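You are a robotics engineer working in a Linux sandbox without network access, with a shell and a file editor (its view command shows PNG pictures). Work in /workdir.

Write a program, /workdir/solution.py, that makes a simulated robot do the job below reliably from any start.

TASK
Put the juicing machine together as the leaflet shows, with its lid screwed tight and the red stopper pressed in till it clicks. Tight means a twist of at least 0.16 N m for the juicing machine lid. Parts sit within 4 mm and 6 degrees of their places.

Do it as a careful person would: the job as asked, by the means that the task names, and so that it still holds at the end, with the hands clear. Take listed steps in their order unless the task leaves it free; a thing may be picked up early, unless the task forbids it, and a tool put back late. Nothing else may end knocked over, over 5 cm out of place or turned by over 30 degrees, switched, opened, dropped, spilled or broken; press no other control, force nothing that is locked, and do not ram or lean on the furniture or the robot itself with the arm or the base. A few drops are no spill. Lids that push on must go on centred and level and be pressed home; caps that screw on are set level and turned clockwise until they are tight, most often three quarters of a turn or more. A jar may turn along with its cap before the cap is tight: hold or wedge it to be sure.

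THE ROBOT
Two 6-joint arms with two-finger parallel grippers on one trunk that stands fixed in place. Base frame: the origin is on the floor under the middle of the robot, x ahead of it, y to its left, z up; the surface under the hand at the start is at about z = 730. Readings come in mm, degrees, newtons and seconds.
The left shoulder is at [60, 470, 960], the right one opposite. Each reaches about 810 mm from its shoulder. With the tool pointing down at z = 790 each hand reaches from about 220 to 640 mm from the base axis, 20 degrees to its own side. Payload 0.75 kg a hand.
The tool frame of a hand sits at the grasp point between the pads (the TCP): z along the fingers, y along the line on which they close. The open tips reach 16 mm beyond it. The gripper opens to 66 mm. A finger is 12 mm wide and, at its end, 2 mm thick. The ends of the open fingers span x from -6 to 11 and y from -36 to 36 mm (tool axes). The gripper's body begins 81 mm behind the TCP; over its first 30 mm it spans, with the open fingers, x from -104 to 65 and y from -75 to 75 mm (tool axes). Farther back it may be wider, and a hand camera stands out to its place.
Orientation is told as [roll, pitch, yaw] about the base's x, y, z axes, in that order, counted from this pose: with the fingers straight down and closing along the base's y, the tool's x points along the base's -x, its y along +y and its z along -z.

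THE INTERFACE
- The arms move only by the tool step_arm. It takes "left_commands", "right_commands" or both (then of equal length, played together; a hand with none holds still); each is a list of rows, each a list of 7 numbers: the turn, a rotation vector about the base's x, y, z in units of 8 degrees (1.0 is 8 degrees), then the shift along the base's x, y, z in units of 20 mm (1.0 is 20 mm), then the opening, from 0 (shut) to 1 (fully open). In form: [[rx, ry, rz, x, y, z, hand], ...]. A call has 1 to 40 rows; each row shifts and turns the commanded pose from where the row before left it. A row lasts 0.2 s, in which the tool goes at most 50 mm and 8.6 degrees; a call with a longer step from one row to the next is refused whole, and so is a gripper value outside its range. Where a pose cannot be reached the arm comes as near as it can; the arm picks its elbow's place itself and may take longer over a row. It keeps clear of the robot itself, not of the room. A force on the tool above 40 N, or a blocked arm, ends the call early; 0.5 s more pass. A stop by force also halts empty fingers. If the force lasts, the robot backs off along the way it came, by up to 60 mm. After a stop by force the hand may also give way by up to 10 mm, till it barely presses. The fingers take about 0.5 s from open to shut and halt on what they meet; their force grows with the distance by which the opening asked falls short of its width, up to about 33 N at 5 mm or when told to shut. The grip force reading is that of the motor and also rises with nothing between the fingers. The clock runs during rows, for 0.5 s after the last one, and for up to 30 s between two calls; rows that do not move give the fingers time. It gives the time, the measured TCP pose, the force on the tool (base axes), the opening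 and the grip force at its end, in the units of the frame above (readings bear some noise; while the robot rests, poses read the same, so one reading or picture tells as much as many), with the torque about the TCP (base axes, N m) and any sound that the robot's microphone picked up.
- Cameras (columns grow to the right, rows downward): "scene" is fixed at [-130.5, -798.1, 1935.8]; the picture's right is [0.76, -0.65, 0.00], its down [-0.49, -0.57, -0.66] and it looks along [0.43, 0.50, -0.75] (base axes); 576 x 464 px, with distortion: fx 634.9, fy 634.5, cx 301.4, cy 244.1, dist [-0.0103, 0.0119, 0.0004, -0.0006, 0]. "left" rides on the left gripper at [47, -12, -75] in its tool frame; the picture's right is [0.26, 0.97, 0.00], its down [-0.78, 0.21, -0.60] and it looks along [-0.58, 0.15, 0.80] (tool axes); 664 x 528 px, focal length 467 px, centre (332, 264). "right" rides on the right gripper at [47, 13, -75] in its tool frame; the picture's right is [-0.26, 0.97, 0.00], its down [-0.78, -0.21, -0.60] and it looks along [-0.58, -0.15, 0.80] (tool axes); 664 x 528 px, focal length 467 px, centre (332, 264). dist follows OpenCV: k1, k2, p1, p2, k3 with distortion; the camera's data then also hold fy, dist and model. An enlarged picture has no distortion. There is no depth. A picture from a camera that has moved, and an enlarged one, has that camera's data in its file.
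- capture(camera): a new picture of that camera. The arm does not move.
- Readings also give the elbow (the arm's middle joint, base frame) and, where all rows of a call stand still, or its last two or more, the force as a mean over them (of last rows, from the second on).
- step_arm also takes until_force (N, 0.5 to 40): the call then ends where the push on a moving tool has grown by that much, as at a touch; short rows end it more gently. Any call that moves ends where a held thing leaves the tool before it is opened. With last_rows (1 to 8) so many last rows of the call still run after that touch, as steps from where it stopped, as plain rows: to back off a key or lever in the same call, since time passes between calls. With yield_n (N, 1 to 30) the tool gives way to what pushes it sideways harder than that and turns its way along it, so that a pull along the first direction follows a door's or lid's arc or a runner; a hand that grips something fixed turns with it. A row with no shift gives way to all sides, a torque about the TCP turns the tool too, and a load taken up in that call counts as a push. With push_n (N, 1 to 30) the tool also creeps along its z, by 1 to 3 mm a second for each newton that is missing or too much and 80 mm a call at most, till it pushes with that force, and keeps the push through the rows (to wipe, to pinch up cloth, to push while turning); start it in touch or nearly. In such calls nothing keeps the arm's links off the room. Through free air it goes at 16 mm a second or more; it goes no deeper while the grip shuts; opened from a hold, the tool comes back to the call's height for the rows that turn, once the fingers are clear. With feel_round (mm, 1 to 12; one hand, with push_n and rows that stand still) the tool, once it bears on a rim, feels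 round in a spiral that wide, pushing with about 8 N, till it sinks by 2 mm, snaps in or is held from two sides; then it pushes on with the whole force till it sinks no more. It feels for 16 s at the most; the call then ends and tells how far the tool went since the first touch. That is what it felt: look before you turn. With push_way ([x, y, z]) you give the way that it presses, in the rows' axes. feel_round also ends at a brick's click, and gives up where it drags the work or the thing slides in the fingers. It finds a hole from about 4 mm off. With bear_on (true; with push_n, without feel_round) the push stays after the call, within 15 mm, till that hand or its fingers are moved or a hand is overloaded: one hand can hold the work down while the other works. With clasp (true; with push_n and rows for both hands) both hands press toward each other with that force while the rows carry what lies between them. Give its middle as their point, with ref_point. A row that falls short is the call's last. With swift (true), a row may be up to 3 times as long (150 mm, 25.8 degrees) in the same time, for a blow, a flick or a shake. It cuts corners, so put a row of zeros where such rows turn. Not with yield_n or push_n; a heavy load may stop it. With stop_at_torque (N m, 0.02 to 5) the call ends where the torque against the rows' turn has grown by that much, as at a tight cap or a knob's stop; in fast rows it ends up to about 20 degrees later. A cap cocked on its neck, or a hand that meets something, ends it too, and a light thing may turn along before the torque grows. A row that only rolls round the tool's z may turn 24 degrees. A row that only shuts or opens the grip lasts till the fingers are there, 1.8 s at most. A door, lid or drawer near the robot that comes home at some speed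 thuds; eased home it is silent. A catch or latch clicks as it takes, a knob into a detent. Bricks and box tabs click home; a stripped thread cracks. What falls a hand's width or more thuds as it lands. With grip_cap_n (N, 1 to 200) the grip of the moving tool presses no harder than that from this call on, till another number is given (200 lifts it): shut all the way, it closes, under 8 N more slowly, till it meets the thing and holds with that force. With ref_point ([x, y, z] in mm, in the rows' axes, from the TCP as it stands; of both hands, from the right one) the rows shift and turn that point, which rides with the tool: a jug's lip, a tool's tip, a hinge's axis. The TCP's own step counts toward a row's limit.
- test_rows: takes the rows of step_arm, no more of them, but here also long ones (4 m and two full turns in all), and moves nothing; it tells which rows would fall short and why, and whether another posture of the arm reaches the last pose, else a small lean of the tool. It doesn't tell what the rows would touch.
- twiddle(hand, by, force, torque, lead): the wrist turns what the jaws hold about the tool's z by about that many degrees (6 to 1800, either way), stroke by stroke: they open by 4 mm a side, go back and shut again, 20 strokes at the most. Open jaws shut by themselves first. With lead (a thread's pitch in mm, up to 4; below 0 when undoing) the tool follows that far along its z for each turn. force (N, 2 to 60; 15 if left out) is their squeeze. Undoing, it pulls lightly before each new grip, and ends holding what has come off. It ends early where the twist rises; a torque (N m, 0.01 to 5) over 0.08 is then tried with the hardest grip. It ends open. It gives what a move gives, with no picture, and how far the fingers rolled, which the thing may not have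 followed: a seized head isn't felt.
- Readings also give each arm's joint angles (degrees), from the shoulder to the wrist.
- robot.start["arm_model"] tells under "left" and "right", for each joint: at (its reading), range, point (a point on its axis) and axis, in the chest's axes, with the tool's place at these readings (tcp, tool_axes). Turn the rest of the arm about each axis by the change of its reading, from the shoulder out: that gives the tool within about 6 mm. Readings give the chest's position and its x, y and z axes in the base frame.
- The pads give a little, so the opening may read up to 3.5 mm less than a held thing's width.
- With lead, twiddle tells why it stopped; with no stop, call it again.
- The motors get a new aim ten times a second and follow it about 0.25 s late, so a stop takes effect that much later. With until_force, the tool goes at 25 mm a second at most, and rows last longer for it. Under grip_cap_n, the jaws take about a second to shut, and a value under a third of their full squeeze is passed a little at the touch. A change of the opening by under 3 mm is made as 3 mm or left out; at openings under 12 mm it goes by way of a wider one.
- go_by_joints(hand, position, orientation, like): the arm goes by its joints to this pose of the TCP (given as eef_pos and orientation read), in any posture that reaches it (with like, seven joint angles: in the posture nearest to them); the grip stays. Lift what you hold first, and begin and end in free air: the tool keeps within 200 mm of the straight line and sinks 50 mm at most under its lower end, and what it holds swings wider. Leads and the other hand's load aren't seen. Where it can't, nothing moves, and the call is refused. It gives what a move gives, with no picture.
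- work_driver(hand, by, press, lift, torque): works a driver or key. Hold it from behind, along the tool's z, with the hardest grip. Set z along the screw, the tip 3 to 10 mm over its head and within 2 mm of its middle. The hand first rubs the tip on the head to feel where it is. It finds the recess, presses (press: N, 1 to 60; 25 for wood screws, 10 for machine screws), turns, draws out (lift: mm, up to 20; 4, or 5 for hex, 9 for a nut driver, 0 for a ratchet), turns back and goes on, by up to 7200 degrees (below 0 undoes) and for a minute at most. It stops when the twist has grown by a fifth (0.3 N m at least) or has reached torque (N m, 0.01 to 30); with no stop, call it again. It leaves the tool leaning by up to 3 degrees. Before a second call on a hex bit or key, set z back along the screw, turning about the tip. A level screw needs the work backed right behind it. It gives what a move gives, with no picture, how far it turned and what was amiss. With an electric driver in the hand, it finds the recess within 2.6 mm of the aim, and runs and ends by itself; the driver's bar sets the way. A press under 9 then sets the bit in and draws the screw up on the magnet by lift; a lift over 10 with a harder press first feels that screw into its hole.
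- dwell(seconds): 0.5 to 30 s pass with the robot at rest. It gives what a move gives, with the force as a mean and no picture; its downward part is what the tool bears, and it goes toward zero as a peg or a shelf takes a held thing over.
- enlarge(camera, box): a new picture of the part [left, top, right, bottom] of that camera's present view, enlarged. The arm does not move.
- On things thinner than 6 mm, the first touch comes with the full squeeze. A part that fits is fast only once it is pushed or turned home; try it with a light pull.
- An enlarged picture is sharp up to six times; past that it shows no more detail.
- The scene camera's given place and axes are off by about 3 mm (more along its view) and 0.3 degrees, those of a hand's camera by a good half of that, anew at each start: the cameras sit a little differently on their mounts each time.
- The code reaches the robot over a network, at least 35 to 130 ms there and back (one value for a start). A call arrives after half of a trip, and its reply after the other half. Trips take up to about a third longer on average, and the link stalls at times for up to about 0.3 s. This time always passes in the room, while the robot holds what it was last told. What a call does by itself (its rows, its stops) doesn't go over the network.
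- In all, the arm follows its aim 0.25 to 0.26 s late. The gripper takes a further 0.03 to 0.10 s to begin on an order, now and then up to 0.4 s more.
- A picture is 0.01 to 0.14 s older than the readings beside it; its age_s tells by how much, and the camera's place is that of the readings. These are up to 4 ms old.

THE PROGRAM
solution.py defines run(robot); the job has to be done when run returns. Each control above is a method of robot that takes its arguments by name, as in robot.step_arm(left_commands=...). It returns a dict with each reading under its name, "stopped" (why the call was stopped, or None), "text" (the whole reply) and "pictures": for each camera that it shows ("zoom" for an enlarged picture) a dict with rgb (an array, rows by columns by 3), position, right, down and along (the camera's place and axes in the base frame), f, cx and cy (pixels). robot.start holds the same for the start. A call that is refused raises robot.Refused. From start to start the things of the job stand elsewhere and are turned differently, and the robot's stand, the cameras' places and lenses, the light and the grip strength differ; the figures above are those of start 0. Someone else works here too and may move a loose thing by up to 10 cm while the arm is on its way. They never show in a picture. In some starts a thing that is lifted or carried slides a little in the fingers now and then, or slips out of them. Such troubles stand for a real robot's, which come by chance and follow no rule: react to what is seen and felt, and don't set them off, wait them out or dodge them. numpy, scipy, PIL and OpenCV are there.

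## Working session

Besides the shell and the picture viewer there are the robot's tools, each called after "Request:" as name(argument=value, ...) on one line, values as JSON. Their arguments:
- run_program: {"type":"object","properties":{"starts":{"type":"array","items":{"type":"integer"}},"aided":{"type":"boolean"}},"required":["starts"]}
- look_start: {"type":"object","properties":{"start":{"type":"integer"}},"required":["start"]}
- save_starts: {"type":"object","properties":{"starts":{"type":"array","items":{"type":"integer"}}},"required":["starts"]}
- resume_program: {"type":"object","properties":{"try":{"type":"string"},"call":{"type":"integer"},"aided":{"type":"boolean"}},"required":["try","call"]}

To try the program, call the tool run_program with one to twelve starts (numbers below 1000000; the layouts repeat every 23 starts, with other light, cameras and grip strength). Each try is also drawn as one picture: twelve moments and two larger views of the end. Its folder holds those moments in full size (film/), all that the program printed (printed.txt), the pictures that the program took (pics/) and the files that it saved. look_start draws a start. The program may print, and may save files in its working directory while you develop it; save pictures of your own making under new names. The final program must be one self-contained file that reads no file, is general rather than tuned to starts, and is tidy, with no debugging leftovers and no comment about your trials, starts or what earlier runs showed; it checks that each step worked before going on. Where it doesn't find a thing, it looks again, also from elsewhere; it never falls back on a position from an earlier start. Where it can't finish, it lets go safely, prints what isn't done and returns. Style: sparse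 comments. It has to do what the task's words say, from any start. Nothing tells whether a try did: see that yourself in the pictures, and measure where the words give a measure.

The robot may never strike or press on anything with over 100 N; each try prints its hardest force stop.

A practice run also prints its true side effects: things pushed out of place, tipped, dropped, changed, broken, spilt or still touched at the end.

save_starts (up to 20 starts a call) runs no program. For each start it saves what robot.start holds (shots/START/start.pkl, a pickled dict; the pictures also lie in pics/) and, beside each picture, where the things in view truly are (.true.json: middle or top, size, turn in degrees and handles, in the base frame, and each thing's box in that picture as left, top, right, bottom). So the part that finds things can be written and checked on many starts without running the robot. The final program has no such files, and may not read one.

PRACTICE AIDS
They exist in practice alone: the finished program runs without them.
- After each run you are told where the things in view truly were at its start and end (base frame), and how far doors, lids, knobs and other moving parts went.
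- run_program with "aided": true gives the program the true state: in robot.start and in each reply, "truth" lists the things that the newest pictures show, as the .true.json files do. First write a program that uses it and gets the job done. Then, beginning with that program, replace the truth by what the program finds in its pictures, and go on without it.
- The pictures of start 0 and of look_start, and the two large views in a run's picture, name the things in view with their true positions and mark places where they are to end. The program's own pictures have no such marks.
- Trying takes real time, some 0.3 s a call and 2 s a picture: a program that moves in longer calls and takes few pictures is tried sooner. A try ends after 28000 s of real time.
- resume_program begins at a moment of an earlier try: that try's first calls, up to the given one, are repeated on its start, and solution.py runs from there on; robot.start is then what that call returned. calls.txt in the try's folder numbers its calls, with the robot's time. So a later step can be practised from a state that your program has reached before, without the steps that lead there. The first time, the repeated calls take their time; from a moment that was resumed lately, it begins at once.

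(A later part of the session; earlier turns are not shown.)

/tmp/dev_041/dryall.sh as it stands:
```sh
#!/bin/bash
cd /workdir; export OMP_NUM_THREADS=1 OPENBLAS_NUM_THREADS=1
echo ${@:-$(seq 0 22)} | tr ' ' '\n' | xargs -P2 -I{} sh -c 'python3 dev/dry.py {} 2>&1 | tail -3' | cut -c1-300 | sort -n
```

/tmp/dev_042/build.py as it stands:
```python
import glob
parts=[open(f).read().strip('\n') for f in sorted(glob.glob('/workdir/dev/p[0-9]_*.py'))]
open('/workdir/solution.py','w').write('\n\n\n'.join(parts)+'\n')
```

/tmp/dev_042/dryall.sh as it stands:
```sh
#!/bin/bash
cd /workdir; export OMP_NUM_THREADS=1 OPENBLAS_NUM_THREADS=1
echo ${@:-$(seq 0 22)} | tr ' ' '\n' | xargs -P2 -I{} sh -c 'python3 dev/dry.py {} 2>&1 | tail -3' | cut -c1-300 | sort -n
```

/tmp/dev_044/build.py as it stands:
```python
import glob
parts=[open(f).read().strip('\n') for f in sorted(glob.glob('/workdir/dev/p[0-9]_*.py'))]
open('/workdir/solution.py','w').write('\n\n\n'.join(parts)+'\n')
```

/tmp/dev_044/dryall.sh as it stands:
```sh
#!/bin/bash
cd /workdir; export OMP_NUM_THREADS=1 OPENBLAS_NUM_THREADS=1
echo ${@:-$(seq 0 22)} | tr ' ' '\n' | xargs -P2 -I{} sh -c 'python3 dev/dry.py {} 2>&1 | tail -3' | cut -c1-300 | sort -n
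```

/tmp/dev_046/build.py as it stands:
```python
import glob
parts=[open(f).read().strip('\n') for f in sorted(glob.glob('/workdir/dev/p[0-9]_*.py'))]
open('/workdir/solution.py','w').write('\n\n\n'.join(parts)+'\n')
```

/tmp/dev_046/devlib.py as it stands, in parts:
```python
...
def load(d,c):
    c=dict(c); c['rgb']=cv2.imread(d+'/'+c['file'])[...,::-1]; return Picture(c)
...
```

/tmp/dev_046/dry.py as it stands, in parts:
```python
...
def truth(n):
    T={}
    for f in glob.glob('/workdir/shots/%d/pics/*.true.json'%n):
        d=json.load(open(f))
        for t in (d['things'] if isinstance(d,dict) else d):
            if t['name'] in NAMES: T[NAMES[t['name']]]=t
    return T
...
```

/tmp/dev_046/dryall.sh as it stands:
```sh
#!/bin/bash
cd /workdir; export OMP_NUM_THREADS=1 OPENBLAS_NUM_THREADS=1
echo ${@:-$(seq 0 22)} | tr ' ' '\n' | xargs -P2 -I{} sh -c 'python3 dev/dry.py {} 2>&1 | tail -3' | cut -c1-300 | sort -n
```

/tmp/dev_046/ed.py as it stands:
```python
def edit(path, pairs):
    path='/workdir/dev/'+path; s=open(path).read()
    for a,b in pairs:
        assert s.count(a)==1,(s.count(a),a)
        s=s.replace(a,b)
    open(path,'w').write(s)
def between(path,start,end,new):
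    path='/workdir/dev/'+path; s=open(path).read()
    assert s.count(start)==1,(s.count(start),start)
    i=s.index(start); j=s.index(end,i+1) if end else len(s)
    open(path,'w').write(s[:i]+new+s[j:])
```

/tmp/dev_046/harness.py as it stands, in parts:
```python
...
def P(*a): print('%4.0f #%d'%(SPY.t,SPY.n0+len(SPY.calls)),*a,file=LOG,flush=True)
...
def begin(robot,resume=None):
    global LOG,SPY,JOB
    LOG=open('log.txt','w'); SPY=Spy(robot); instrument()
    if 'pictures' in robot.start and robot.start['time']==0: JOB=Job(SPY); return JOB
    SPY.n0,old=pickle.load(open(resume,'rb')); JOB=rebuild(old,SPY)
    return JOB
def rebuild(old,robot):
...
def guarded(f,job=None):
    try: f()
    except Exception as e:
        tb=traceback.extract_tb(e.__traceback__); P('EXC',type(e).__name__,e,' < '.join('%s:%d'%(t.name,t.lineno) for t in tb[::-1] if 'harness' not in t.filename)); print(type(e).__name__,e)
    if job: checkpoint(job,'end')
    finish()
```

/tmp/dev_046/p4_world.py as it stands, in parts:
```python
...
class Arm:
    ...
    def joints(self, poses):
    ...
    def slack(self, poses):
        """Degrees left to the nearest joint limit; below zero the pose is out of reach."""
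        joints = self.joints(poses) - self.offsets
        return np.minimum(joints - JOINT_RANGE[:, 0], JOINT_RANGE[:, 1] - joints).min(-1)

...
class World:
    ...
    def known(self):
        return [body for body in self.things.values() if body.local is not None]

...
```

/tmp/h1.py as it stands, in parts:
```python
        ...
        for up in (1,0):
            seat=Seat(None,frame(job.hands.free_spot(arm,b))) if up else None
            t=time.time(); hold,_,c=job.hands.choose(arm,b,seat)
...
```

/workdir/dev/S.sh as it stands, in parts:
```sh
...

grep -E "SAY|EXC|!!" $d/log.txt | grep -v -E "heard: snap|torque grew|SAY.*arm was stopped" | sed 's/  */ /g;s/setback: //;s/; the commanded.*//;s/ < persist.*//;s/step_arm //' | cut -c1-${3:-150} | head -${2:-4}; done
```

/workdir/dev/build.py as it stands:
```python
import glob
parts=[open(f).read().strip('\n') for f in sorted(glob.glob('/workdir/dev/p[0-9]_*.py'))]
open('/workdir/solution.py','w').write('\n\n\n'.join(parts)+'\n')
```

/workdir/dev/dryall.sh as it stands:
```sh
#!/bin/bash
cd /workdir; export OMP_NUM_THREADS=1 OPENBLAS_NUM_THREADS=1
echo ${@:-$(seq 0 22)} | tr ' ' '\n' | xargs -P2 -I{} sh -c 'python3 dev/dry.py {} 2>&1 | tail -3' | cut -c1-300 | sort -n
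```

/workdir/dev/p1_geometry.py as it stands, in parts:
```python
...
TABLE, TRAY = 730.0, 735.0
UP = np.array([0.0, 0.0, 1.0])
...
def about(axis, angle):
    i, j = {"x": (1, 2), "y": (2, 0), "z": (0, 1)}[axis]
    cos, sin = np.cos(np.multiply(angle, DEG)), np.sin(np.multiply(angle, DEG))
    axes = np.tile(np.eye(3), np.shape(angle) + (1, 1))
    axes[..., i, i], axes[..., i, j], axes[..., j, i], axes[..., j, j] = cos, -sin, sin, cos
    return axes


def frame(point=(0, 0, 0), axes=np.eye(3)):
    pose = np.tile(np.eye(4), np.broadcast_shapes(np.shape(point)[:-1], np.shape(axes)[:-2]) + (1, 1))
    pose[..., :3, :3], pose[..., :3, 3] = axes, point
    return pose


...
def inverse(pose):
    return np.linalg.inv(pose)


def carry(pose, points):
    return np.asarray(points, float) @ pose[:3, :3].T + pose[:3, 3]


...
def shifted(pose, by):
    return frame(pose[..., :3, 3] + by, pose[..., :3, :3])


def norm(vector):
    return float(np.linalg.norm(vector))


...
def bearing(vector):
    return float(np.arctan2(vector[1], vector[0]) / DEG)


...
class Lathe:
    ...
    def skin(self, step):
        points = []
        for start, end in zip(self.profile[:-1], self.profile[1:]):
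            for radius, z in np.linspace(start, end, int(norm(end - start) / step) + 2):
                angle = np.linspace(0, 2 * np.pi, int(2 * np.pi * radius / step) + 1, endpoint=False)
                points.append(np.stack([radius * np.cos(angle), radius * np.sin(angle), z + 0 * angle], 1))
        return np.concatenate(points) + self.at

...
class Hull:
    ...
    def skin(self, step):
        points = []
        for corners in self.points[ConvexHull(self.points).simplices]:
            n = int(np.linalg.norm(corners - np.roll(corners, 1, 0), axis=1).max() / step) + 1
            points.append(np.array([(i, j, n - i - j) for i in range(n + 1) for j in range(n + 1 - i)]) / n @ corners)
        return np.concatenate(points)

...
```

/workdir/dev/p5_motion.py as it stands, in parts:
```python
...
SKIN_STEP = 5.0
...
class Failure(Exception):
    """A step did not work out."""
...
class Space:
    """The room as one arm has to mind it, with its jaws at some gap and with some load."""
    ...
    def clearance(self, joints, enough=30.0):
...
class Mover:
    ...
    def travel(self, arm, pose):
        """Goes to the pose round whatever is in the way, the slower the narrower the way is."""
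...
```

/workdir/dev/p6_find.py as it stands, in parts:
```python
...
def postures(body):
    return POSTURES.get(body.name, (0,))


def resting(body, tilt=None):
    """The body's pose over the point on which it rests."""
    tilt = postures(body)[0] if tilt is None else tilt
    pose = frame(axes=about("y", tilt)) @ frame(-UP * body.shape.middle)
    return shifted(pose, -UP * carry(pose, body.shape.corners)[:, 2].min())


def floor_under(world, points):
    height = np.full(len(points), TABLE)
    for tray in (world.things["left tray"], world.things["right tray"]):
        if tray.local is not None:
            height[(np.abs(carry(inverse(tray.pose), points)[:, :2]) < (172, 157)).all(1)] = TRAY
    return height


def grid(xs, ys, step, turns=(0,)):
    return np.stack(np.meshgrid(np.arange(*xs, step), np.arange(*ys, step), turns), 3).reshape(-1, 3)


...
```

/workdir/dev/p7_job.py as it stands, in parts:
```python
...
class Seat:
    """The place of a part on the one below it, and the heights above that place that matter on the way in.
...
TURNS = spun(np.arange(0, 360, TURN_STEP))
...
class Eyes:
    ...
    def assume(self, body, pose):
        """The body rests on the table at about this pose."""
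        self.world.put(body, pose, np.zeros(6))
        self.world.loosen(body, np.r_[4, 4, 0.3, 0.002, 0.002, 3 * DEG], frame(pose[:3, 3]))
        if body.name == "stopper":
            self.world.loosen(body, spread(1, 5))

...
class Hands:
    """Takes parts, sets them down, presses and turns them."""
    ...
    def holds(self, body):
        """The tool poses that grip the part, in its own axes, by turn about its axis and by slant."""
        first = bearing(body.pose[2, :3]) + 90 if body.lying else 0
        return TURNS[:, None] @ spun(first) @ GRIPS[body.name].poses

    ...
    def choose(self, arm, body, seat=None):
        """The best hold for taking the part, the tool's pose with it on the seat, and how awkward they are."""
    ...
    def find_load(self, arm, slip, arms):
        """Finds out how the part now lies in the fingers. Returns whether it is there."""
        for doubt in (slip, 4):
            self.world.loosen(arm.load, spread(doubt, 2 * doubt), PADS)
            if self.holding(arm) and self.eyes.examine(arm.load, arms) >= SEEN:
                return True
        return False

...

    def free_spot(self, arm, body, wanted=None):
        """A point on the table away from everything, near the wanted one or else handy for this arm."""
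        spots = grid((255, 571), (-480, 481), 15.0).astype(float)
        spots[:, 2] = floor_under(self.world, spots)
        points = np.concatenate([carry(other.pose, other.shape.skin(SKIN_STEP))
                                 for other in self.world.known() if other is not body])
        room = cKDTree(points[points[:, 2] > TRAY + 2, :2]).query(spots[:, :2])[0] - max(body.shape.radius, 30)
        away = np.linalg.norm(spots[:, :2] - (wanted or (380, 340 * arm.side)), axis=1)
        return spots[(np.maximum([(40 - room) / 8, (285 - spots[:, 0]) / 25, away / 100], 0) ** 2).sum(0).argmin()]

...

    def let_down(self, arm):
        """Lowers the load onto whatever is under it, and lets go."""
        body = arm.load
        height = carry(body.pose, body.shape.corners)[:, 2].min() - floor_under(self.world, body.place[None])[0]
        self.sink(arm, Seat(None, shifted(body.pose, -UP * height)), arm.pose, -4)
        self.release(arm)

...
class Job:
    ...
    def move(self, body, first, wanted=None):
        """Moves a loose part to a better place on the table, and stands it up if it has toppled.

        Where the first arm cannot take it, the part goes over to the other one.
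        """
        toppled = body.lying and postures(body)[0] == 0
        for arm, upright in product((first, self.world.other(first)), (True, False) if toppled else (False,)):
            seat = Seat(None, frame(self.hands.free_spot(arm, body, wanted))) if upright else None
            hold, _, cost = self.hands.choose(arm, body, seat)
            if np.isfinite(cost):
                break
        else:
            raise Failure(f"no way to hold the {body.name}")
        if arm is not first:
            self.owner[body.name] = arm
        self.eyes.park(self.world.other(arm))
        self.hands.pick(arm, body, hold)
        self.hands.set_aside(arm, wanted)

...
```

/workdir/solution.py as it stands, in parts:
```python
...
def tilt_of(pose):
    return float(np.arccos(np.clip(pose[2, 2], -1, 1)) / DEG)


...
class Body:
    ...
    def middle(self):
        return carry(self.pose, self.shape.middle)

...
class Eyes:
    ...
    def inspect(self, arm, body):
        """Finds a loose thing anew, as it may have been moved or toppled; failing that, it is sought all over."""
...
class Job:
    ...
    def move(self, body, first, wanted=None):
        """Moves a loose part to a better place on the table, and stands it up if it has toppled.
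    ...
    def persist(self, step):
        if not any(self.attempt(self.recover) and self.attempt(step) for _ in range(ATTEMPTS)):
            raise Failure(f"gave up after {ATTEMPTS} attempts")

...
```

```bash
cd /workdir; cat > /tmp/dbg.py <<'E'
import sys; sys.path.insert(0,'/workdir/dev')
import devlib
from devlib import *
_l=Hands.landing
def landing(h,arm,spot):
    body=arm.load; angles=np.arange(-180,180,15)[:,None]
    ways,space=frame(spot,about('z',bearing(arm.shoulder-spot)+angles)),Space(h.world,arm,[body])
    tools=(ways@resting(body,0)@inverse(body.local))[:,0]
    print(arm.name,spot,'hold',inverse(body.local).round(2),'\nslack',arm.slack(tools).round(),'\nclear',space.clearance(arm.joints(tools)).round(),file=sys.stderr)
    return _l(h,arm,spot)
Hands.landing=landing
sys.argv=['x','0']
exec(open('/workdir/dev/dry.py').read())
E
python3 /tmp/dbg.py 2>&1 | head -30
```

```text
right [285.   0. 730.] hold [[-0.    1.   -0.   -0.14]
 [ 0.96  0.    0.28 -2.92]
 [ 0.28 -0.   -0.96 26.46]
 [ 0.    0.    0.    1.  ]] 
slack [16. 14. 11.  8.  6.  4.  4.  4.  6.  8. 11. 14. 16. 19. 22. 22. 17. 13. -9. 13. 17. 22. 22. 19.] 
clear [12.  7.  8. 12. 12. 12. 12. 12. 12. 12.  4. -9. -9. -9. -9. -9. -9. -5. 12. 12. 12. 12. 12. 12.]
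left [255. 345. 730.] hold [[ 0.97  0.26  0.    0.06]
 [ 0.26 -0.97  0.    0.5 ]
 [ 0.   -0.   -1.   26.45]
 [ 0.    0.    0.    1.  ]] 
slack [ 0.  0.  0.  0.  0.  0.  0.  0.  0.  0.  0.  0.  0.  0.  0.  0.  0.  0.  0.  0.  0.  0.  0. -9.] 
clear [-8.  3. 13. 13. 11.  3. -0.  2. -2. -3.  2.  9.  8. 12.  9.  9.  5. -1. -2.  2.  0.  2. -8. -6.]
left [255. 345. 730.] hold [[ 0.97  0.26  0.    0.06]
 [ 0.26 -0.97  0.    0.5 ]
 [ 0.   -0.   -1.   26.45]
 [ 0.    0.    0.    1.  ]] 
slack [ 0.  0.  0.  0.  0.  0.  0.  0.  0.  0.  0.  0.  0.  0.  0.  0.  0.  0.  0.  0.  0.  0.  0. -9.] 
clear [-8.  3. 13. 13. 11.  3. -0.  2. -2. -3.  2.  9.  8. 12.  9.  9.  5. -1. -2.  2.  0.  2. -8. -6.]
0 base [521.  -1.] t 67 cpu 4 move seal 484,-332>285,0; [cup: setback: no way to set the seal down @landing<set_aside<move]; [cup: setback: no way to set the seal down @landing<set_aside<recover]; FAILED
```

```bash
cd /workdir/dev; cat ed.py; python3 - <<'E'
from ed import *
between('p7_job.py','    def free_spot(self','    def let_down(self','''    def free_spots(self, arm, body, wanted=None):
        """Points on the table away from everything, best first: near the wanted one, or else handy for this arm."""
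        spots = grid((255, 571), (-480, 481), 15.0).astype(float)
        spots[:, 2] = floor_under(self.world, spots)
        points = np.concatenate([carry(other.pose, other.shape.skin(SKIN_STEP))
                                 for other in self.world.known() if other is not body])
        room = cKDTree(points[points[:, 2] > TRAY + 2, :2]).query(spots[:, :2])[0] - max(body.shape.radius, 30)
        away, reach = (np.linalg.norm(spots[:, :2] - point, axis=1)
                       for point in (wanted or (380, 340 * arm.side), arm.shoulder[:2]))
        excess = [(40 - room) / 8, (285 - spots[:, 0]) / 25, (275 - reach) / 12, away / 100]
        return spots[(np.maximum(excess, 0) ** 2).sum(0).argsort()[:50:5]]

    def landing(self, arm, spots):
        """The pose in which to set the load down. One that cannot be stood up is laid with its top toward the arm."""
        body, angles = arm.load, np.arange(-180, 180, 15)[:, None]
        space = Space(self.world, arm, [body])
        for tilt, spot in product(postures(body), spots):
            ways = frame(spot, about("z", bearing(arm.shoulder - spot) + angles))
            poses = ways @ resting(body, tilt) @ (TURNS if tilt else TURNS[:1])
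            tools = poses @ inverse(body.local)
            cost = space.cost(tools, shifted(tools, UP * 30))
            if tilt:
                cost += (angles / 30) ** 2 + (tools[..., 2, 1] / 0.1) ** 2
            if np.isfinite(cost.min()):
                return poses.reshape(-1, 4, 4)[cost.argmin()]
        raise Failure(f"no way to set the {body.name} down")

    def set_aside(self, arm, wanted=None):
        """Sets the load down where it is easy to take again."""
        body = arm.load
        pose = self.landing(arm, self.free_spots(arm, body, wanted))
        self.mover.travel(arm, shifted(pose @ inverse(body.local), UP * 30))
        self.find_load(arm, 1.5, [arm])
        self.mover.reach(arm, shifted(pose @ inverse(body.local), UP * 8), 2.0, speed=40)
        self.let_down(arm)
        self.eyes.assume(body, pose)

''')
edit('p7_job.py',[('frame(self.hands.free_spot(arm, body, wanted)))','frame(self.hands.free_spots(arm, body, wanted)[0]))')])
E
sed -i 's/frame(job.hands.free_spot(arm,b))/frame(job.hands.free_spots(arm,b)[0])/; s/job.hands.free_spot(arm,b))/job.hands.free_spots(arm,b))/' /tmp/h1.py; grep -n "def let_down" -B3 p7_job.py; python3 /tmp/h1.py
```

```text
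def edit(path, pairs):
    path='/workdir/dev/'+path; s=open(path).read()
    for a,b in pairs:
        assert s.count(a)==1,(s.count(a),a)
        s=s.replace(a,b)
    open(path,'w').write(s)
def between(path,start,end,new):
    path='/workdir/dev/'+path; s=open(path).read()
    assert s.count(start)==1,(s.count(start),start)
    i=s.index(start); j=s.index(end,i+1) if end else len(s)
    open(path,'w').write(s[:i]+new+s[j:])
421-        self.let_down(arm)
422-        self.eyes.assume(body, pose)
423-
424:    def let_down(self, arm):
047_start3 pusher left any cost 52.9 slant 90 [-0.23 -0.13 -0.96] land tilt 83 dir 134 0.3s
047_start3 pusher right any cost 89.6 slant 75 [ 0.18  0.54 -0.82] land tilt 83 dir -74 0.3s
--
047_start8 pusher left upright cost 86.7 slant 75 [-0.44  0.25 -0.86] land tilt 0 dir 0 0.3s
047_start8 pusher left any cost 62.0 slant 90 [-0.28 -0.06 -0.96] land tilt 0 dir 0 0.1s
047_start8 pusher right upright cost 56.3 slant 60 [-0.34  0.49 -0.81] land tilt 0 dir 0 0.3s
047_start8 pusher right any cost 56.3 slant 60 [-0.34  0.49 -0.81] land tilt 0 dir 0 0.1s
--
--
047_start10 seal right any cost 35.8 slant 45 [ 0.71  0.16 -0.68] land tilt 0 dir 0 0.3s
--
--
```

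```bash
cd /workdir/dev; cat > /tmp/h2.py <<'E'
import sys; sys.path.insert(0,'/workdir/dev')
from harness import *
import harness
for run,name,mid,tilt,d in (('047_start8','seal',(415,-195,750),92,65),('047_start10','seal',(420,-330,754),92,0)):
    n0,old=pickle.load(open('/workdir/runs/%s/ck_drop_%s.pkl'%(run,name),'rb')); job=rebuild(old,None); b=job.things[name]
    b.local=frame(mid,about('z',d)@about('y',tilt))@frame(-b.shape.middle)
    print(run,{o.name:round(norm((o.place-b.middle)[:2])-o.shape.radius) for o in job.world.known() if norm((o.place-b.middle)[:2])-o.shape.radius<70})
    arm=job.arms['right']; holds=job.hands.holds(b); poses=b.pose@holds
    sp=Space(job.world,arm,[b,job.world.other(arm)],52)
    for i in (0,12):
        print(i,'slack',arm.slack(poses[i]).round()); print('clear',sp.clearance(arm.joints(poses[i])).round()); print('z',poses[i][:,2,2].round(1))
E
python3 /tmp/h2.py
```

```text
047_start8 {'base': -8, 'beaker': 24, 'seal': -10, 'right tray': -34}
0 slack [-31. -40. -55. -52. -48. -44. -42. -41. -38. -35. -30. -26. -23. -11.   7.  10.  15.  12.  -1.  -1.  12.  28.  19.   7. -11. -23. -26. -30. -35. -38. -41. -42. -44.
 -48. -52. -55. -40. -31.]
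clear [-191. -212. -216. -193. -166. -133.  -77.  -49.  -29.  -20.  -14.   -8.    1.    1.    0.    1.    0.    0.    0.    1.    0.    1.    0.    1.    0.  -29.  -49.  -63.
  -76.  -91. -104. -117. -133. -166. -193. -216. -212. -185.]
z [ 0.8  1.   1.   1.   0.9  0.7  0.5  0.3  0.2  0.  -0.1 -0.2 -0.4 -0.7 -0.8 -1.  -1.  -1.  -0.9 -0.9 -1.  -1.  -1.  -0.8 -0.7 -0.4 -0.2 -0.1  0.   0.2  0.3  0.5  0.7
  0.9  1.   1.   1.   0.8]
12 slack [ -1.  12.  28.  19.   7. -11. -23. -26. -30. -35. -38. -41. -42. -44. -48. -52. -55. -40. -31. -31. -40. -55. -52. -48. -44. -42. -41. -38. -35. -30. -26. -23. -11.
   7.  10.  15.  12.  -1.]
clear [   1.    0.    1.    0.    1.    0.  -29.  -49.  -63.  -76.  -91. -104. -117. -133. -166. -193. -216. -212. -185. -191. -212. -216. -193. -166. -133.  -77.  -49.  -29.
  -20.  -14.   -8.    1.    1.    0.    1.    0.    0.    0.]
z [-0.9 -1.  -1.  -1.  -0.8 -0.7 -0.4 -0.2 -0.1  0.   0.2  0.3  0.5  0.7  0.9  1.   1.   1.   0.8  0.8  1.   1.   1.   0.9  0.7  0.5  0.3  0.2  0.  -0.1 -0.2 -0.4 -0.7
 -0.8 -1.  -1.  -1.  -0.9]
047_start10 {'sieve': 13, 'seal': -10, 'right tray': -129}
0 slack [-28. -34. -39. -48. -51. -46. -45. -43. -40. -36. -31. -27. -10.   6.   6.   7.  12.   3.  -7.  -7.   3.  23.  29.  19.   7. -10. -27. -31. -36. -40. -43. -45. -46.
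 -51. -48. -39. -34. -28.]
clear [-187. -202. -214. -215. -189. -154.  -92.  -68.  -44.  -33.  -25.  -17.   -2.    1.    0.    1.    1.    1.    1.    1.    1.    1.    1.    1.    0.  -33.  -58.  -74.
  -88. -105. -120. -135. -154. -189. -215. -214. -201. -180.]
z [ 0.8  1.   1.   1.   0.9  0.7  0.5  0.3  0.2  0.  -0.1 -0.2 -0.4 -0.7 -0.8 -1.  -1.  -1.  -0.9 -0.9 -1.  -1.  -1.  -0.8 -0.7 -0.4 -0.2 -0.1  0.   0.2  0.3  0.5  0.7
  0.9  1.   1.   1.   0.8]
12 slack [ -7.   3.  23.  29.  19.   7. -10. -27. -31. -36. -40. -43. -45. -46. -51. -48. -39. -34. -28. -28. -34. -39. -48. -51. -46. -45. -43. -40. -36. -31. -27. -10.   6.
   6.   7.  12.   3.  -7.]
clear [   1.    1.    1.    1.    1.    0.  -33.  -58.  -74.  -88. -105. -120. -135. -154. -189. -215. -214. -201. -180. -187. -202. -214. -215. -189. -154.  -92.  -68.  -44.
  -33.  -25.  -17.   -2.    1.    0.    1.    1.    1.    1.]
z [-0.9 -1.  -1.  -1.  -0.8 -0.7 -0.4 -0.2 -0.1  0.   0.2  0.3  0.5  0.7  0.9  1.   1.   1.   0.8  0.8  1.   1.   1.   0.9  0.7  0.5  0.3  0.2  0.  -0.1 -0.2 -0.4 -0.7
 -0.8 -1.  -1.  -1.  -0.9]
```

```bash
cd /workdir; time bash dev/dryall.sh; cp dev/e2.py solution.py
```

```text
0 base [373.  37.] t 616 cpu 21 move seal 484,-332>285,0; move seal 285,0>255,270; pull l a166 s25 dir 165
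1 base [373.  43.] t 621 cpu 19 move seal 267,-129>285,0; move seal 285,0>300,330; pull l a175 s35 dir -177
2 base [365.  30.] t 634 cpu 23 move seal 297,-203>285,0; move seal 285,0>405,270; pull l a-172 s15 dir -168
3 base [373. -44.] t 570 cpu 23 pull r a-176 s25 dir 177; r seal 17 @252,-454
4 base [375. -45.] t 592 cpu 22 move seal 260,-98>300,-330; pull r a-163 s45 dir -150
5 base [374.  44.] t 650 cpu 20 move seal 544,-287>285,0; move seal 285,0>285,315; pull l a178 s15 dir -177
6 base [371. -45.] t 576 cpu 23 pull r a172 s15 dir 174; r seal 18 @228,-327
7 base [375.  39.] t 596 cpu 21 move seal 448,-180>285,0; move seal 285,0>285,315; pull l a178 s15 dir 180
8 base [372. -44.] t 550 cpu 20 pull r a-178 s15 dir 177
9 base [372.  28.] t 664 cpu 29 move seal 271,-305>270,0; move seal 270,0>255,270; pull l a166 s25 dir 147
10 base [370. -44.] t 563 cpu 22 pull r a-178 s15 dir 180
11 base [369.  34.] t 611 cpu 22 move seal 420,-155>285,0; move seal 285,0>405,300; pull l a176 s25 dir 180
12 base [374.  40.] t 607 cpu 22 move seal 271,-120>285,0; move seal 285,0>285,315; pull l a176 s25 dir -177
13 base [373. -45.] t 564 cpu 23 pull r a-178 s15 dir 177
14 base [366. -29.] t 572 cpu 25 pull r a-165 s35 dir -171
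15 base [371. -43.] t 555 cpu 22 pull r a-176 s25 dir 180
16 base [370.  35.] t 632 cpu 22 move seal 324,-214>285,0; move seal 285,0>465,285; pull l a-172 s15 dir -165
17 base [377. -46.] t 535 cpu 20 pull r a172 s15 dir 174
18 base [374. -28.] t 625 cpu 28 move seal 290,-153>315,-345; pull r a-173 s45 dir -153
19 base [371. -40.] t 562 cpu 20 pull r a-168 s15 dir -159
20 base [370. -44.] t 558 cpu 22 pull r a-168 s15 dir -162; r seal 16 @264,-459
21 base [367. -30.] t 602 cpu 23 move sieve 262,-196>255,-270; pull r a-166 s25 dir -168
22 base [366. -32.] t 547 cpu 23 pull r a-175 s35 dir 180
real	4m35.210s
user	8m36.320s
sys	0m7.875s
```

Request:
run_program(starts=[3,8,10,13], aided=true)

```text
start 3: the program ran to its end; ended at 422 s after 313 calls; force stops 0; side effects: none; picture: runs/048_start3/film.png
truly, at the start (base frame, mm): juicing machine base middle [529.0, -62.0, 823.0], turned -88.0 degrees; pulp cup middle [470.0, -465.0, 782.0], turned -90.0 degrees; juice beaker middle [470.0, -265.0, 782.0], turned -90.0 degrees; froth sieve middle [385.0, -365.0, 750.0], turned -90.0 degrees; juicing bowl middle [562.0, 375.0, 777.0], turned -86.0 degrees; shaft seal middle [252.0, -454.0, 740.0], turned -86.0 degrees; wiper cage middle [595.0, -290.0, 766.0], turned -90.0 degrees; strainer basket middle [618.0, -467.0, 772.0], turned 33.0 degrees; juicing auger middle [477.0, 213.0, 775.0], turned -86.0 degrees; feed hopper middle [602.0, 222.0, 757.0], turned -86.0 degrees; food pusher middle [373.0, 225.0, 780.0], turned -86.0 degrees; juicing machine lid middle [396.0, 370.0, 775.0], turned -86.0 degrees; spout stopper middle [269.0, -251.0, 741.0], turned -76.0 degrees; juicing machine fittings tray middle [495.0, -365.0, 734.0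], turned -90.0 degrees; juicing machine parts tray middle [493.0, 304.0, 734.0], turned -86.0 degrees
truly, at the end (base frame, mm): juicing machine base middle [529.0, -62.0, 823.0], turned -88.0 degrees; pulp cup middle [464.0, -421.0, 782.0], turned -97.0 degrees; juice beaker middle [466.0, -232.0, 785.0], turned -88.0 degrees; froth sieve middle [395.0, -281.0, 750.0], turned -96.0 degrees; juicing bowl middle [539.0, 329.0, 784.0], turned -88.0 degrees; shaft seal middle [270.0, -392.0, 740.0], turned -86.0 degrees; wiper cage middle [573.0, -256.0, 768.0], turned -89.0 degrees; strainer basket middle [603.0, -424.0, 772.0], turned 34.0 degrees; juicing auger middle [465.0, 185.0, 775.0], turned -86.0 degrees; feed hopper middle [568.0, 192.0, 757.0], turned -83.0 degrees; juicing machine lid middle [395.0, 343.0, 775.0], turned -86.0 degrees; spout stopper middle [281.0, -223.0, 741.0], turned 14.0 degrees; juicing machine fittings tray middle [495.0, -365.0, 734.0], turned -90.0 degrees; juicing machine parts tray middle [493.0, 304.0, 734.0], turned -86.0 degrees

start 8: the program ran to its end; ended at 459 s after 340 calls; force stops 0; side effects: none; picture: runs/048_start8/film.png
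truly, at the start (base frame, mm): juicing machine base middle [486.0, -56.0, 823.0], turned -87.0 degrees; pulp cup middle [492.0, -472.0, 782.0], turned -87.0 degrees; juice beaker middle [480.0, -272.0, 782.0], turned -87.0 degrees; froth sieve middle [401.0, -377.0, 750.0], turned -87.0 degrees; juicing bowl middle [569.0, 331.0, 777.0], turned -90.0 degrees; shaft seal middle [379.0, -268.0, 744.0], turned -87.0 degrees; wiper cage middle [606.0, -290.0, 766.0], turned -87.0 degrees; strainer basket middle [615.0, -439.0, 772.0], turned -87.0 degrees; juicing auger middle [473.0, 175.0, 775.0], turned -90.0 degrees; feed hopper middle [598.0, 175.0, 757.0], turned -90.0 degrees; food pusher middle [349.0, 202.0, 780.0], turned -119.0 degrees; juicing machine lid middle [403.0, 338.0, 775.0], turned -90.0 degrees; spout stopper middle [267.0, -266.0, 741.0], turned 88.0 degrees; juicing machine parts tray middle [495.0, 265.0, 734.0], turned -90.0 degrees; juicing machine fittings tray middle [511.0, -371.0, 734.0], turned -87.0 degrees
truly, at the end (base frame, mm): juicing machine base middle [486.0, -56.0, 823.0], turned -87.0 degrees; pulp cup middle [487.0, -447.0, 782.0], turned -85.0 degrees; juice beaker middle [493.0, -297.0, 782.0], turned -90.0 degrees; froth sieve middle [284.0, -162.0, 745.0], turned 40.0 degrees; juicing bowl middle [548.0, 307.0, 777.0], turned -89.0 degrees; shaft seal middle [372.0, -343.0, 744.0], turned -20.0 degrees; wiper cage middle [576.0, -243.0, 768.0], turned -96.0 degrees; strainer basket middle [596.0, -398.0, 772.0], turned -86.0 degrees; juicing auger middle [425.0, 116.0, 778.0], turned -114.0 degrees; feed hopper middle [553.0, 170.0, 757.0], turned -90.0 degrees; food pusher middle [366.0, 141.0, 780.0], turned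 -116.0 degrees; juicing machine lid middle [399.0, 300.0, 775.0], turned -91.0 degrees; spout stopper middle [279.0, -290.0, 741.0], turned -19.0 degrees; juicing machine parts tray middle [495.0, 265.0, 734.0], turned -90.0 degrees; juicing machine fittings tray middle [511.0, -371.0, 734.0], turned -87.0 degrees

start 10: the program ran to its end; ended at 461 s after 379 calls; force stops 0; side effects: none; picture: runs/048_start10/film.png
truly, at the start (base frame, mm): juicing machine base middle [474.0, -50.0, 823.0], turned -83.0 degrees; pulp cup middle [489.0, -471.0, 782.0], turned -92.0 degrees; juice beaker middle [494.0, -271.0, 782.0], turned -92.0 degrees; froth sieve middle [407.0, -369.0, 750.0], turned -92.0 degrees; juicing bowl middle [569.0, 330.0, 777.0], turned -90.0 degrees; shaft seal middle [286.0, -245.0, 740.0], turned 23.0 degrees; wiper cage middle [619.0, -299.0, 766.0], turned -92.0 degrees; strainer basket middle [615.0, -449.0, 772.0], turned -92.0 degrees; juicing auger middle [476.0, 195.0, 775.0], turned -166.0 degrees; feed hopper middle [598.0, 175.0, 757.0], turned -90.0 degrees; food pusher middle [351.0, 179.0, 780.0], turned -78.0 degrees; juicing machine lid middle [403.0, 338.0, 775.0], turned -90.0 degrees; spout stopper middle [276.0, -322.0, 741.0], turned 6.0 degrees; juicing machine fittings tray middle [517.0, -372.0, 734.0], turned -92.0 degrees; juicing machine parts tray middle [495.0, 265.0, 734.0], turned -90.0 degrees
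truly, at the end (base frame, mm): juicing machine base middle [474.0, -50.0, 823.0], turned -83.0 degrees; pulp cup middle [484.0, -449.0, 782.0], turned -93.0 degrees; juice beaker middle [485.0, -223.0, 786.0], turned -93.0 degrees; froth sieve middle [403.0, -310.0, 750.0], turned -95.0 degrees; juicing bowl middle [546.0, 297.0, 777.0], turned -94.0 degrees; shaft seal middle [270.0, -237.0, 748.0], turned -43.0 degrees; wiper cage middle [607.0, -276.0, 766.0], turned -102.0 degrees; strainer basket middle [608.0, -431.0, 772.0], turned -91.0 degrees; juicing auger middle [450.0, 155.0, 775.0], turned -165.0 degrees; feed hopper middle [534.0, 147.0, 761.0], turned -82.0 degrees; food pusher middle [355.0, 160.0, 780.0], turned -78.0 degrees; juicing machine lid middle [400.0, 320.0, 775.0], turned -90.0 degrees; spout stopper middle [287.0, -289.0, 741.0], turned 95.0 degrees; juicing machine parts tray middle [495.0, 265.0, 734.0], turned -90.0 degrees; juicing machine fittings tray middle [517.0, -372.0, 734.0], turned -92.0 degrees

start 13: the program ran to its end; ended at 359 s after 273 calls; force stops 0; side effects: none; picture: runs/048_start13/film.png
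truly, at the start (base frame, mm): juicing machine base middle [509.0, -58.0, 823.0], turned -87.0 degrees; pulp cup middle [480.0, -497.0, 782.0], turned -88.0 degrees; juice beaker middle [475.0, -297.0, 782.0], turned -88.0 degrees; froth sieve middle [393.0, -400.0, 750.0], turned -88.0 degrees; juicing bowl middle [570.0, 327.0, 777.0], turned -95.0 degrees; shaft seal middle [253.0, -307.0, 740.0], turned 3.0 degrees; wiper cage middle [601.0, -319.0, 766.0], turned -88.0 degrees; strainer basket middle [605.0, -469.0, 772.0], turned -88.0 degrees; juicing auger middle [461.0, 181.0, 775.0], turned -95.0 degrees; feed hopper middle [585.0, 170.0, 757.0], turned -95.0 degrees; food pusher middle [360.0, 210.0, 780.0], turned -95.0 degrees; juicing machine lid middle [405.0, 349.0, 775.0], turned -95.0 degrees; spout stopper middle [495.0, -382.0, 746.0], turned 48.0 degrees; juicing machine fittings tray middle [503.0, -397.0, 734.0], turned -88.0 degrees; juicing machine parts tray middle [490.0, 269.0, 734.0], turned -95.0 degrees
truly, at the end (base frame, mm): juicing machine base middle [509.0, -58.0, 823.0], turned -87.0 degrees; pulp cup middle [475.0, -456.0, 782.0], turned -93.0 degrees; juice beaker middle [462.0, -257.0, 785.0], turned -89.0 degrees; froth sieve middle [389.0, -376.0, 750.0], turned -93.0 degrees; juicing bowl middle [538.0, 285.0, 777.0], turned -97.0 degrees; shaft seal middle [271.0, -269.0, 740.0], turned 4.0 degrees; wiper cage middle [569.0, -270.0, 768.0], turned -82.0 degrees; strainer basket middle [591.0, -428.0, 772.0], turned -80.0 degrees; juicing auger middle [448.0, 158.0, 775.0], turned -94.0 degrees; feed hopper middle [534.0, 127.0, 759.0], turned -105.0 degrees; food pusher middle [366.0, 190.0, 780.0], turned -96.0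 degrees; juicing machine lid middle [403.0, 310.0, 775.0], turned -94.0 degrees; spout stopper middle [492.0, -380.0, 746.0], turned 138.0 degrees; juicing machine fittings tray middle [503.0, -397.0, 734.0], turned -88.0 degrees; juicing machine parts tray middle [490.0, 268.0, 734.0], turned -95.0 degrees
```

```bash
cd /workdir; python3 dev/build.py; for d in runs/048_start*; do echo "== $d"; grep -E "RESULT|SAY|EXC|!!" $d/log.txt | sed 's/  */ /g;s/setback: //;s/ < persist.*//' | cut -c1-170 | uniq | head -34; done
```

```text
== runs/048_start10
 57 #40 RESULT cup found [ 484. -454. 783.] tilt 0 dir 170 [484.0, -449.0, 782.0] 0
 77 #57 !! step_arm None ['heard: thud']
 84 #63 RESULT beaker found [ 485. -228. 786.] tilt 5 dir -95 [485.0, -223.0, 786.0] 5
 108 #84 RESULT sieve found [ 403. -314. 750.] tilt 0 dir -116 [403.0, -310.0, 750.0] 0
 138 #106 RESULT cage found [ 606. -280. 766.] tilt 0 dir -134 [607.0, -276.0, 766.0] 0
 157 #122 !! step_arm None ['heard: thud']
 164 #128 RESULT strainer found [ 607. -434. 772.] tilt 0 dir -46 [608.0, -431.0, 772.0] 0
 183 #144 !! step_arm None ['heard: thud']
 189 #150 RESULT seal found [ 293. -115. 750.] tilt 91 dir -143 [293.0, -111.0, 749.0] 90
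 218 #174 SAY moved; look again right:25 < attempt:751
 221 #177 RESULT seal found [ 273. -244. 749.] tilt 88 dir -132 [274.0, -241.0, 749.0] 90
 248 #203 SAY moved; look again right:25 < attempt:751
 252 #206 RESULT seal found [ 270. -241. 749.] tilt 88 dir -131 [271.0, -237.0, 748.0] 90
 278 #230 SAY moved; look again right:25 < attempt:751
 278 #230 RESULT seal FAIL [270.0, -237.0, 748.0] 90
 302 #252 RESULT stopper found [ 287. -293. 741.] tilt 91 dir -175 [287.0, -289.0, 741.0] 90
 329 #277 RESULT auger found [449. 152. 775.] tilt 1 dir 140 [449.0, 156.0, 775.0] 0
 358 #297 RESULT lid found [402. 316. 774.] tilt 0 dir -163 [400.0, 320.0, 775.0] 0
 374 #309 SAY the left hand meets something reach:218 < approach:284 < pick:290 < drop:16 < attempt:751
 409 #337 RESULT hopper found [535. 142. 761.] tilt 7 dir 7 [534.0, 147.0, 761.0] 7
 433 #358 RESULT pusher found [355. 156. 781.] tilt 1 dir 18 [355.0, 160.0, 780.0] 0
 461 #379 RESULT bowl found [546. 292. 778.] tilt 0 dir -145 [546.0, 297.0, 777.0] 0
== runs/048_start13
 65 #44 RESULT cup found [ 468. -454. 782.] tilt 0 dir 107 [475.0, -456.0, 782.0] 0
 94 #65 RESULT beaker found [ 455. -254. 785.] tilt 5 dir -91 [462.0, -257.0, 785.0] 5
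 120 #86 RESULT sieve found [ 382. -372. 751.] tilt 0 dir 59 [389.0, -376.0, 750.0] 0
 150 #110 RESULT cage found [ 562. -266. 769.] tilt 2 dir -86 [569.0, -270.0, 768.0] 3
 177 #132 RESULT strainer found [ 583. -423. 772.] tilt 0 dir 45 [591.0, -428.0, 772.0] 0
 204 #154 RESULT seal found [ 264. -263. 740.] tilt 0 dir -17 [271.0, -269.0, 740.0] 0
 208 #156 SAY no hold drop:15 < attempt:751
 208 #157 SAY no hold drop:15 < attempt:751
 208 #158 SAY no hold drop:15 < attempt:751
 208 #158 RESULT stopper FAIL [492.0, -380.0, 746.0] 90
 236 #181 RESULT auger found [443. 162. 775.] tilt 0 dir 38 [448.0, 158.0, 775.0] 0
 262 #204 RESULT lid found [399. 314. 776.] tilt 0 dir 95 [403.0, 310.0, 775.0] 0
 301 #229 RESULT hopper found [529. 130. 759.] tilt 4 dir 82 [534.0, 127.0, 759.0] 4
 330 #250 RESULT pusher found [363. 194. 780.] tilt 0 dir 10 [366.0, 190.0, 780.0] 0
 351 #267 !! step_arm None ['heard: thud']
 358 #273 RESULT bowl found [536. 287. 777.] tilt 0 dir -47 [538.0, 285.0, 777.0] 0
== runs/048_start3
 62 #40 RESULT cup found [ 465. -420. 783.] tilt 0 dir 119 [464.0, -421.0, 782.0] 0
 89 #62 RESULT beaker found [ 464. -231. 785.] tilt 4 dir -93 [464.0, -233.0, 785.0] 4
 96 #67 SAY the sieve is not where it was approach:279 < pick:290 < drop:16 < attempt:751
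 119 #88 RESULT sieve found [ 396. -280. 750.] tilt 0 dir -113 [395.0, -281.0, 750.0] 0
 146 #109 RESULT cage found [ 574. -253. 768.] tilt 2 dir -91 [573.0, -256.0, 768.0] 2
 173 #131 RESULT strainer found [ 604. -421. 772.] tilt 0 dir -62 [603.0, -424.0, 772.0] 0
 200 #152 RESULT seal found [ 272. -390. 739.] tilt 0 dir -102 [270.0, -392.0, 740.0] 0
 218 #167 !! step_arm None ['heard: thud']
 226 #173 RESULT stopper found [ 282. -221. 741.] tilt 91 dir 103 [281.0, -223.0, 741.0] 90
 255 #195 RESULT auger found [465. 187. 775.] tilt 1 dir 91 [465.0, 185.0, 775.0] 0
 278 #216 RESULT lid found [395. 345. 775.] tilt 0 dir 151 [395.0, 343.0, 775.0] 0
 315 #238 RESULT hopper found [568. 195. 757.] tilt 0 dir 136 [568.0, 192.0, 757.0] 0
 344 #259 RESULT pusher found [272. 14. 756.] tilt 85 dir -81 [271.0, 14.0, 757.0] 84
 385 #288 SAY moved; look again right:25 < attempt:751
 393 #291 RESULT pusher found [254. 268. 775.] tilt 0 dir -10 [256.0, 267.0, 775.0] 0
 422 #313 RESULT bowl found [538. 331. 785.] tilt 5 dir -44 [539.0, 329.0, 784.0] 5
== runs/048_start8
 58 #40 RESULT cup found [ 491. -449. 783.] tilt 0 dir 133 [487.0, -447.0, 782.0] 0
 65 #45 SAY the beaker is not where it was approach:279 < pick:290 < drop:16 < attempt:751
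 92 #68 RESULT beaker found [ 497. -297. 783.] tilt 0 dir -6 [494.0, -296.0, 782.0] 0
 124 #89 RESULT sieve found [ 406. -299. 761.] tilt 28 dir -50 [403.0, -298.0, 761.0] 28
 165 #117 SAY moved; look again right:25 < attempt:751
 170 #120 RESULT sieve found [ 288. -164. 745.] tilt 0 dir -45 [284.0, -162.0, 745.0] 0
 201 #141 RESULT cage found [ 579. -244. 769.] tilt 2 dir -83 [576.0, -243.0, 768.0] 3
 227 #163 RESULT strainer found [ 599. -398. 773.] tilt 0 dir -133 [596.0, -398.0, 772.0] 0
 246 #178 !! step_arm None ['heard: thud']
 253 #184 RESULT seal found [ 385. -206. 745.] tilt 21 dir 92 [382.0, -205.0, 744.0] 21
 283 #207 SAY moved; look again right:25 < attempt:751
 290 #210 RESULT seal found [ 375. -344. 744.] tilt 0 dir -94 [372.0, -343.0, 744.0] 0
 323 #234 RESULT stopper found [ 281. -291. 741.] tilt 90 dir 71 [279.0, -290.0, 741.0] 90
 341 #249 !! step_arm None ['heard: thud']
 347 #255 RESULT auger found [428. 116. 778.] tilt 8 dir 93 [425.0, 116.0, 778.0] 7
 371 #275 RESULT lid found [403. 299. 773.] tilt 0 dir 176 [399.0, 300.0, 775.0] 0
 401 #297 RESULT hopper found [558. 170. 757.] tilt 0 dir -146 [553.0, 170.0, 757.0] 0
 432 #318 RESULT pusher found [370. 140. 779.] tilt 1 dir -43 [366.0, 141.0, 780.0] 0
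 458 #340 RESULT bowl found [551. 306. 777.] tilt 0 dir -124 [548.0, 307.0, 777.0] 0
```

```bash
cd /workdir/dev; cat > /tmp/h3.py <<'E'
import sys; sys.path.insert(0,'/workdir/dev')
from harness import *
import harness
n0,old=pickle.load(open('/workdir/runs/046_start103/ck_hopper.pkl','rb')); job=rebuild(old,None)
arm=job.arms['right']
for name in ('seal','pusher','auger','lid','cup','stopper'):
    b=job.things[name]; keep=b.parent,b.local; b.parent=None
    for spot in ((273,-244,730),(400,-340,735),(500,-300,735)):
        spot=np.array(spot,float); out=[]
        for a in range(-180,180,30):
            b.local=frame(spot,about('z',bearing(arm.shoulder-spot)+a))@resting(b,postures(b)[name!='stopper'])
            seat=job.seats[name] if name=='stopper' else Seat(None,frame((400,-340,735)))
            out.append('%4.0f'%job.hands.choose(arm,b,seat)[2])
        print('%-8s'%name,spot[:2],*out,flush=True)
    b.parent,b.local=keep
E
echo "                    $(for a in $(seq -180 30 150); do printf '%5d' $a; done)"; python3 /tmp/h3.py
```

```text
                     -180 -150 -120  -90  -60  -30    0   30   60   90  120  150Traceback (most recent call last):
  File "/tmp/h3.py", line 4, in <module>
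    n0,old=pickle.load(open('/workdir/runs/046_start103/ck_hopper.pkl','rb')); job=rebuild(old,None)
                       ~~~~^^^^^^^^^^^^^^^^^^^^^^^^^^^^^^^^^^^^^^^^^^^^^^^^^
FileNotFoundError: [Errno 2] No such file or directory: '/workdir/runs/046_start103/ck_hopper.pkl'
```

```bash
cd /workdir; ls runs/046_start103 | grep -v jpg | head -30; ls runs/046_start10*/ck* | head -20; ls runs/04[0-5]*/ck_hopper* | tail -3; ls runs/*/ck_* | sed 's/.*ck_//' | sort | uniq -c | sort -rn | head -20
```

```text
calls.pkl
calls.txt
ck_cup.pkl
ck_pull.pkl
film.png
log.txt
printed.txt
solution.py
runs/046_start103/ck_cup.pkl
runs/046_start103/ck_pull.pkl
runs/046_start104/ck_beaker.pkl
runs/046_start104/ck_cup.pkl
runs/046_start104/ck_pull.pkl
runs/046_start105/ck_beaker.pkl
runs/046_start105/ck_cup.pkl
runs/046_start105/ck_pull.pkl
runs/046_start106/ck_beaker.pkl
runs/046_start106/ck_cup.pkl
runs/046_start106/ck_pull.pkl
runs/046_start107/ck_beaker.pkl
runs/046_start107/ck_cup.pkl
runs/046_start107/ck_pull.pkl
runs/046_start108/ck_beaker.pkl
runs/046_start108/ck_cup.pkl
runs/046_start108/ck_pull.pkl
runs/046_start109/ck_beaker.pkl
runs/046_start109/ck_cup.pkl
runs/046_start109/ck_pull.pkl
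     50 pull.pkl
     49 cup.pkl
     46 beaker.pkl
     36 end.pkl
     34 sieve.pkl
     32 seal.pkl
     24 bowl.pkl
     13 strainer.pkl
     12 cage.pkl
     11 auger.pkl
      8 drop_strainer.pkl
      8 drop_sieve.pkl
      8 drop_seal.pkl
      8 drop_cup.pkl
      8 drop_cage.pkl
      8 drop_beaker.pkl
      7 drop_pusher.pkl
      7 drop_lid.pkl
      7 drop_hopper.pkl
      7 drop_bowl.pklls: cannot access 'runs/04[0-5]*/ck_hopper*': No such file or directory
```

```bash
cd /workdir/dev; ls ../runs/*/ck_auger.pkl | tail -4; f=$(ls ../runs/*/ck_auger.pkl | tail -1); sed -i "s#/workdir/runs/046_start103/ck_hopper.pkl#$f#" /tmp/h3.py; echo "                    $(for a in $(seq -180 30 150); do printf '%5d' $a; done)"; python3 /tmp/h3.py
```

```text
../runs/041_start4/ck_auger.pkl
../runs/041_start6/ck_auger.pkl
../runs/041_start7/ck_auger.pkl
../runs/041_start9/ck_auger.pkl
                     -180 -150 -120  -90  -60  -30    0   30   60   90  120  150
seal     [ 273. -244.]   53  inf  inf  inf  inf  inf  inf   49   32   33   32   33
seal     [ 400. -340.]   32   33    6    5    8   33   48   33    8    5   32   32
seal     [ 500. -300.]   43   40   36   32    6   12   86   35   33   39   39   40
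pusher   [ 273. -244.]   20   41   36   35   35   35   49   14    0    0    0    0
pusher   [ 400. -340.]    1    1    0    0    0    3   14    0    0    0    1    1
pusher   [ 500. -300.]    6    3    1    1    0    0   18    2    2    3    1    3
auger    [ 273. -244.]   50   86   40   38   38   39   51   17    2    1    1    2
auger    [ 400. -340.]    3    2    1    1    1   15   16    2    1    1    1    2
auger    [ 500. -300.]   36   35   19   19    1    2   18    2    1    2   20   35
lid      [ 273. -244.]   73  inf  inf  inf  inf  inf  inf   47   37   35   35   37
lid      [ 400. -340.]   37   37   37   37   35   43   47   37   35   35   36   37
lid      [ 500. -300.]  inf  inf   43   51   35   39   45   37   35   40   44  inf
cup      [ 273. -244.]   47  inf  inf  inf  inf  inf  inf    8    1    3    4   32
cup      [ 400. -340.]   35   34   33   32   32   32   42    9    1    1    3   33
cup      [ 500. -300.]  inf  inf   36   36    4    1   16    1    1    1   34  inf
stopper  [ 273. -244.]    8    6    6    7    7    7    7    7    5    5    5    5
stopper  [ 400. -340.]    2    2    2    2    2    2    4    2    2    2    2    2
stopper  [ 500. -300.]    3    3    3    2    2    3    4    3    2    2    3    3
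```

```bash
cd /workdir/dev; python3 - <<'E'
from ed import *
edit('p7_job.py',[('''"""The pose in which to set the load down. One that cannot be stood up is laid with its top toward the arm."""''','''"""The pose in which to set the load down. One that cannot be stood up is laid so that it can be next time."""'''),
('cost += (angles / 30) ** 2 + (tools[..., 2, 1] / 0.1) ** 2','cost += ((angles + 60 * arm.side) / 30) ** 2 + (tools[..., 2, 1] / 0.1) ** 2')])
E
cd ..; python3 dev/build.py; awk 'length>120{print FILENAME": "FNR": "length}' dev/p*.py; python3 -m pyflakes solution.py 2>&1 | head; grep -n "DROP seal" runs/048_start10/log.txt; grep -n "CHECKPOINT drop_seal" runs/048_start10/log.txt; ls runs/048_start10 | grep -v jpg
```

```text
dev/p3_vision.py: 70: 121
dev/p5_motion.py: 95: 121
dev/p6_find.py: 5: 122
dev/p6_find.py: 33: 124
dev/p6_find.py: 35: 124
dev/p7_job.py: 195: 122
dev/p7_job.py: 527: 121
python3.13: No module named pyflakes
179: 183 #144 DROP seal from 119 [ 319. -154.  854.]
183: 186 #146 CHECKPOINT drop_seal
calls.pkl
calls.txt
ck_drop_auger.pkl
ck_drop_beaker.pkl
ck_drop_bowl.pkl
ck_drop_cage.pkl
ck_drop_cup.pkl
ck_drop_hopper.pkl
ck_drop_lid.pkl
ck_drop_pusher.pkl
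ck_drop_seal.pkl
ck_drop_sieve.pkl
ck_drop_stopper.pkl
ck_drop_strainer.pkl
ck_end.pkl
film
film.png
log.txt
pics
printed.txt
solution.py
```

```bash
cd /workdir; cat > dev/e3.py <<'E'
"""practice only: sets a fallen part right again"""
import sys; sys.path.insert(0,'/workdir/dev')
from harness import *
import harness
def run(robot):
    job=begin(robot,'/workdir/runs/048_start10/ck_drop_seal.pkl'); name='seal'
    def go():
        b=job.things[name]; arm=job.owner[name]
        def right():
            job.eyes.inspect(arm,b); P('RESULT',name,'found',b.middle.round(),'tilt %.0f'%tilt_of(b.pose),'dir %.0f'%bearing(b.pose[:3,2]),harness.SPY.truth[name]['centre'],harness.SPY.truth[name]['tilt'])
            if tilt_of(b.pose)>15: job.move(b,arm); raise Failure('moved; look again')
        job.persist(right)
    guarded(go,job)
E
cp dev/e3.py solution.py
```

```text
(no output)
```

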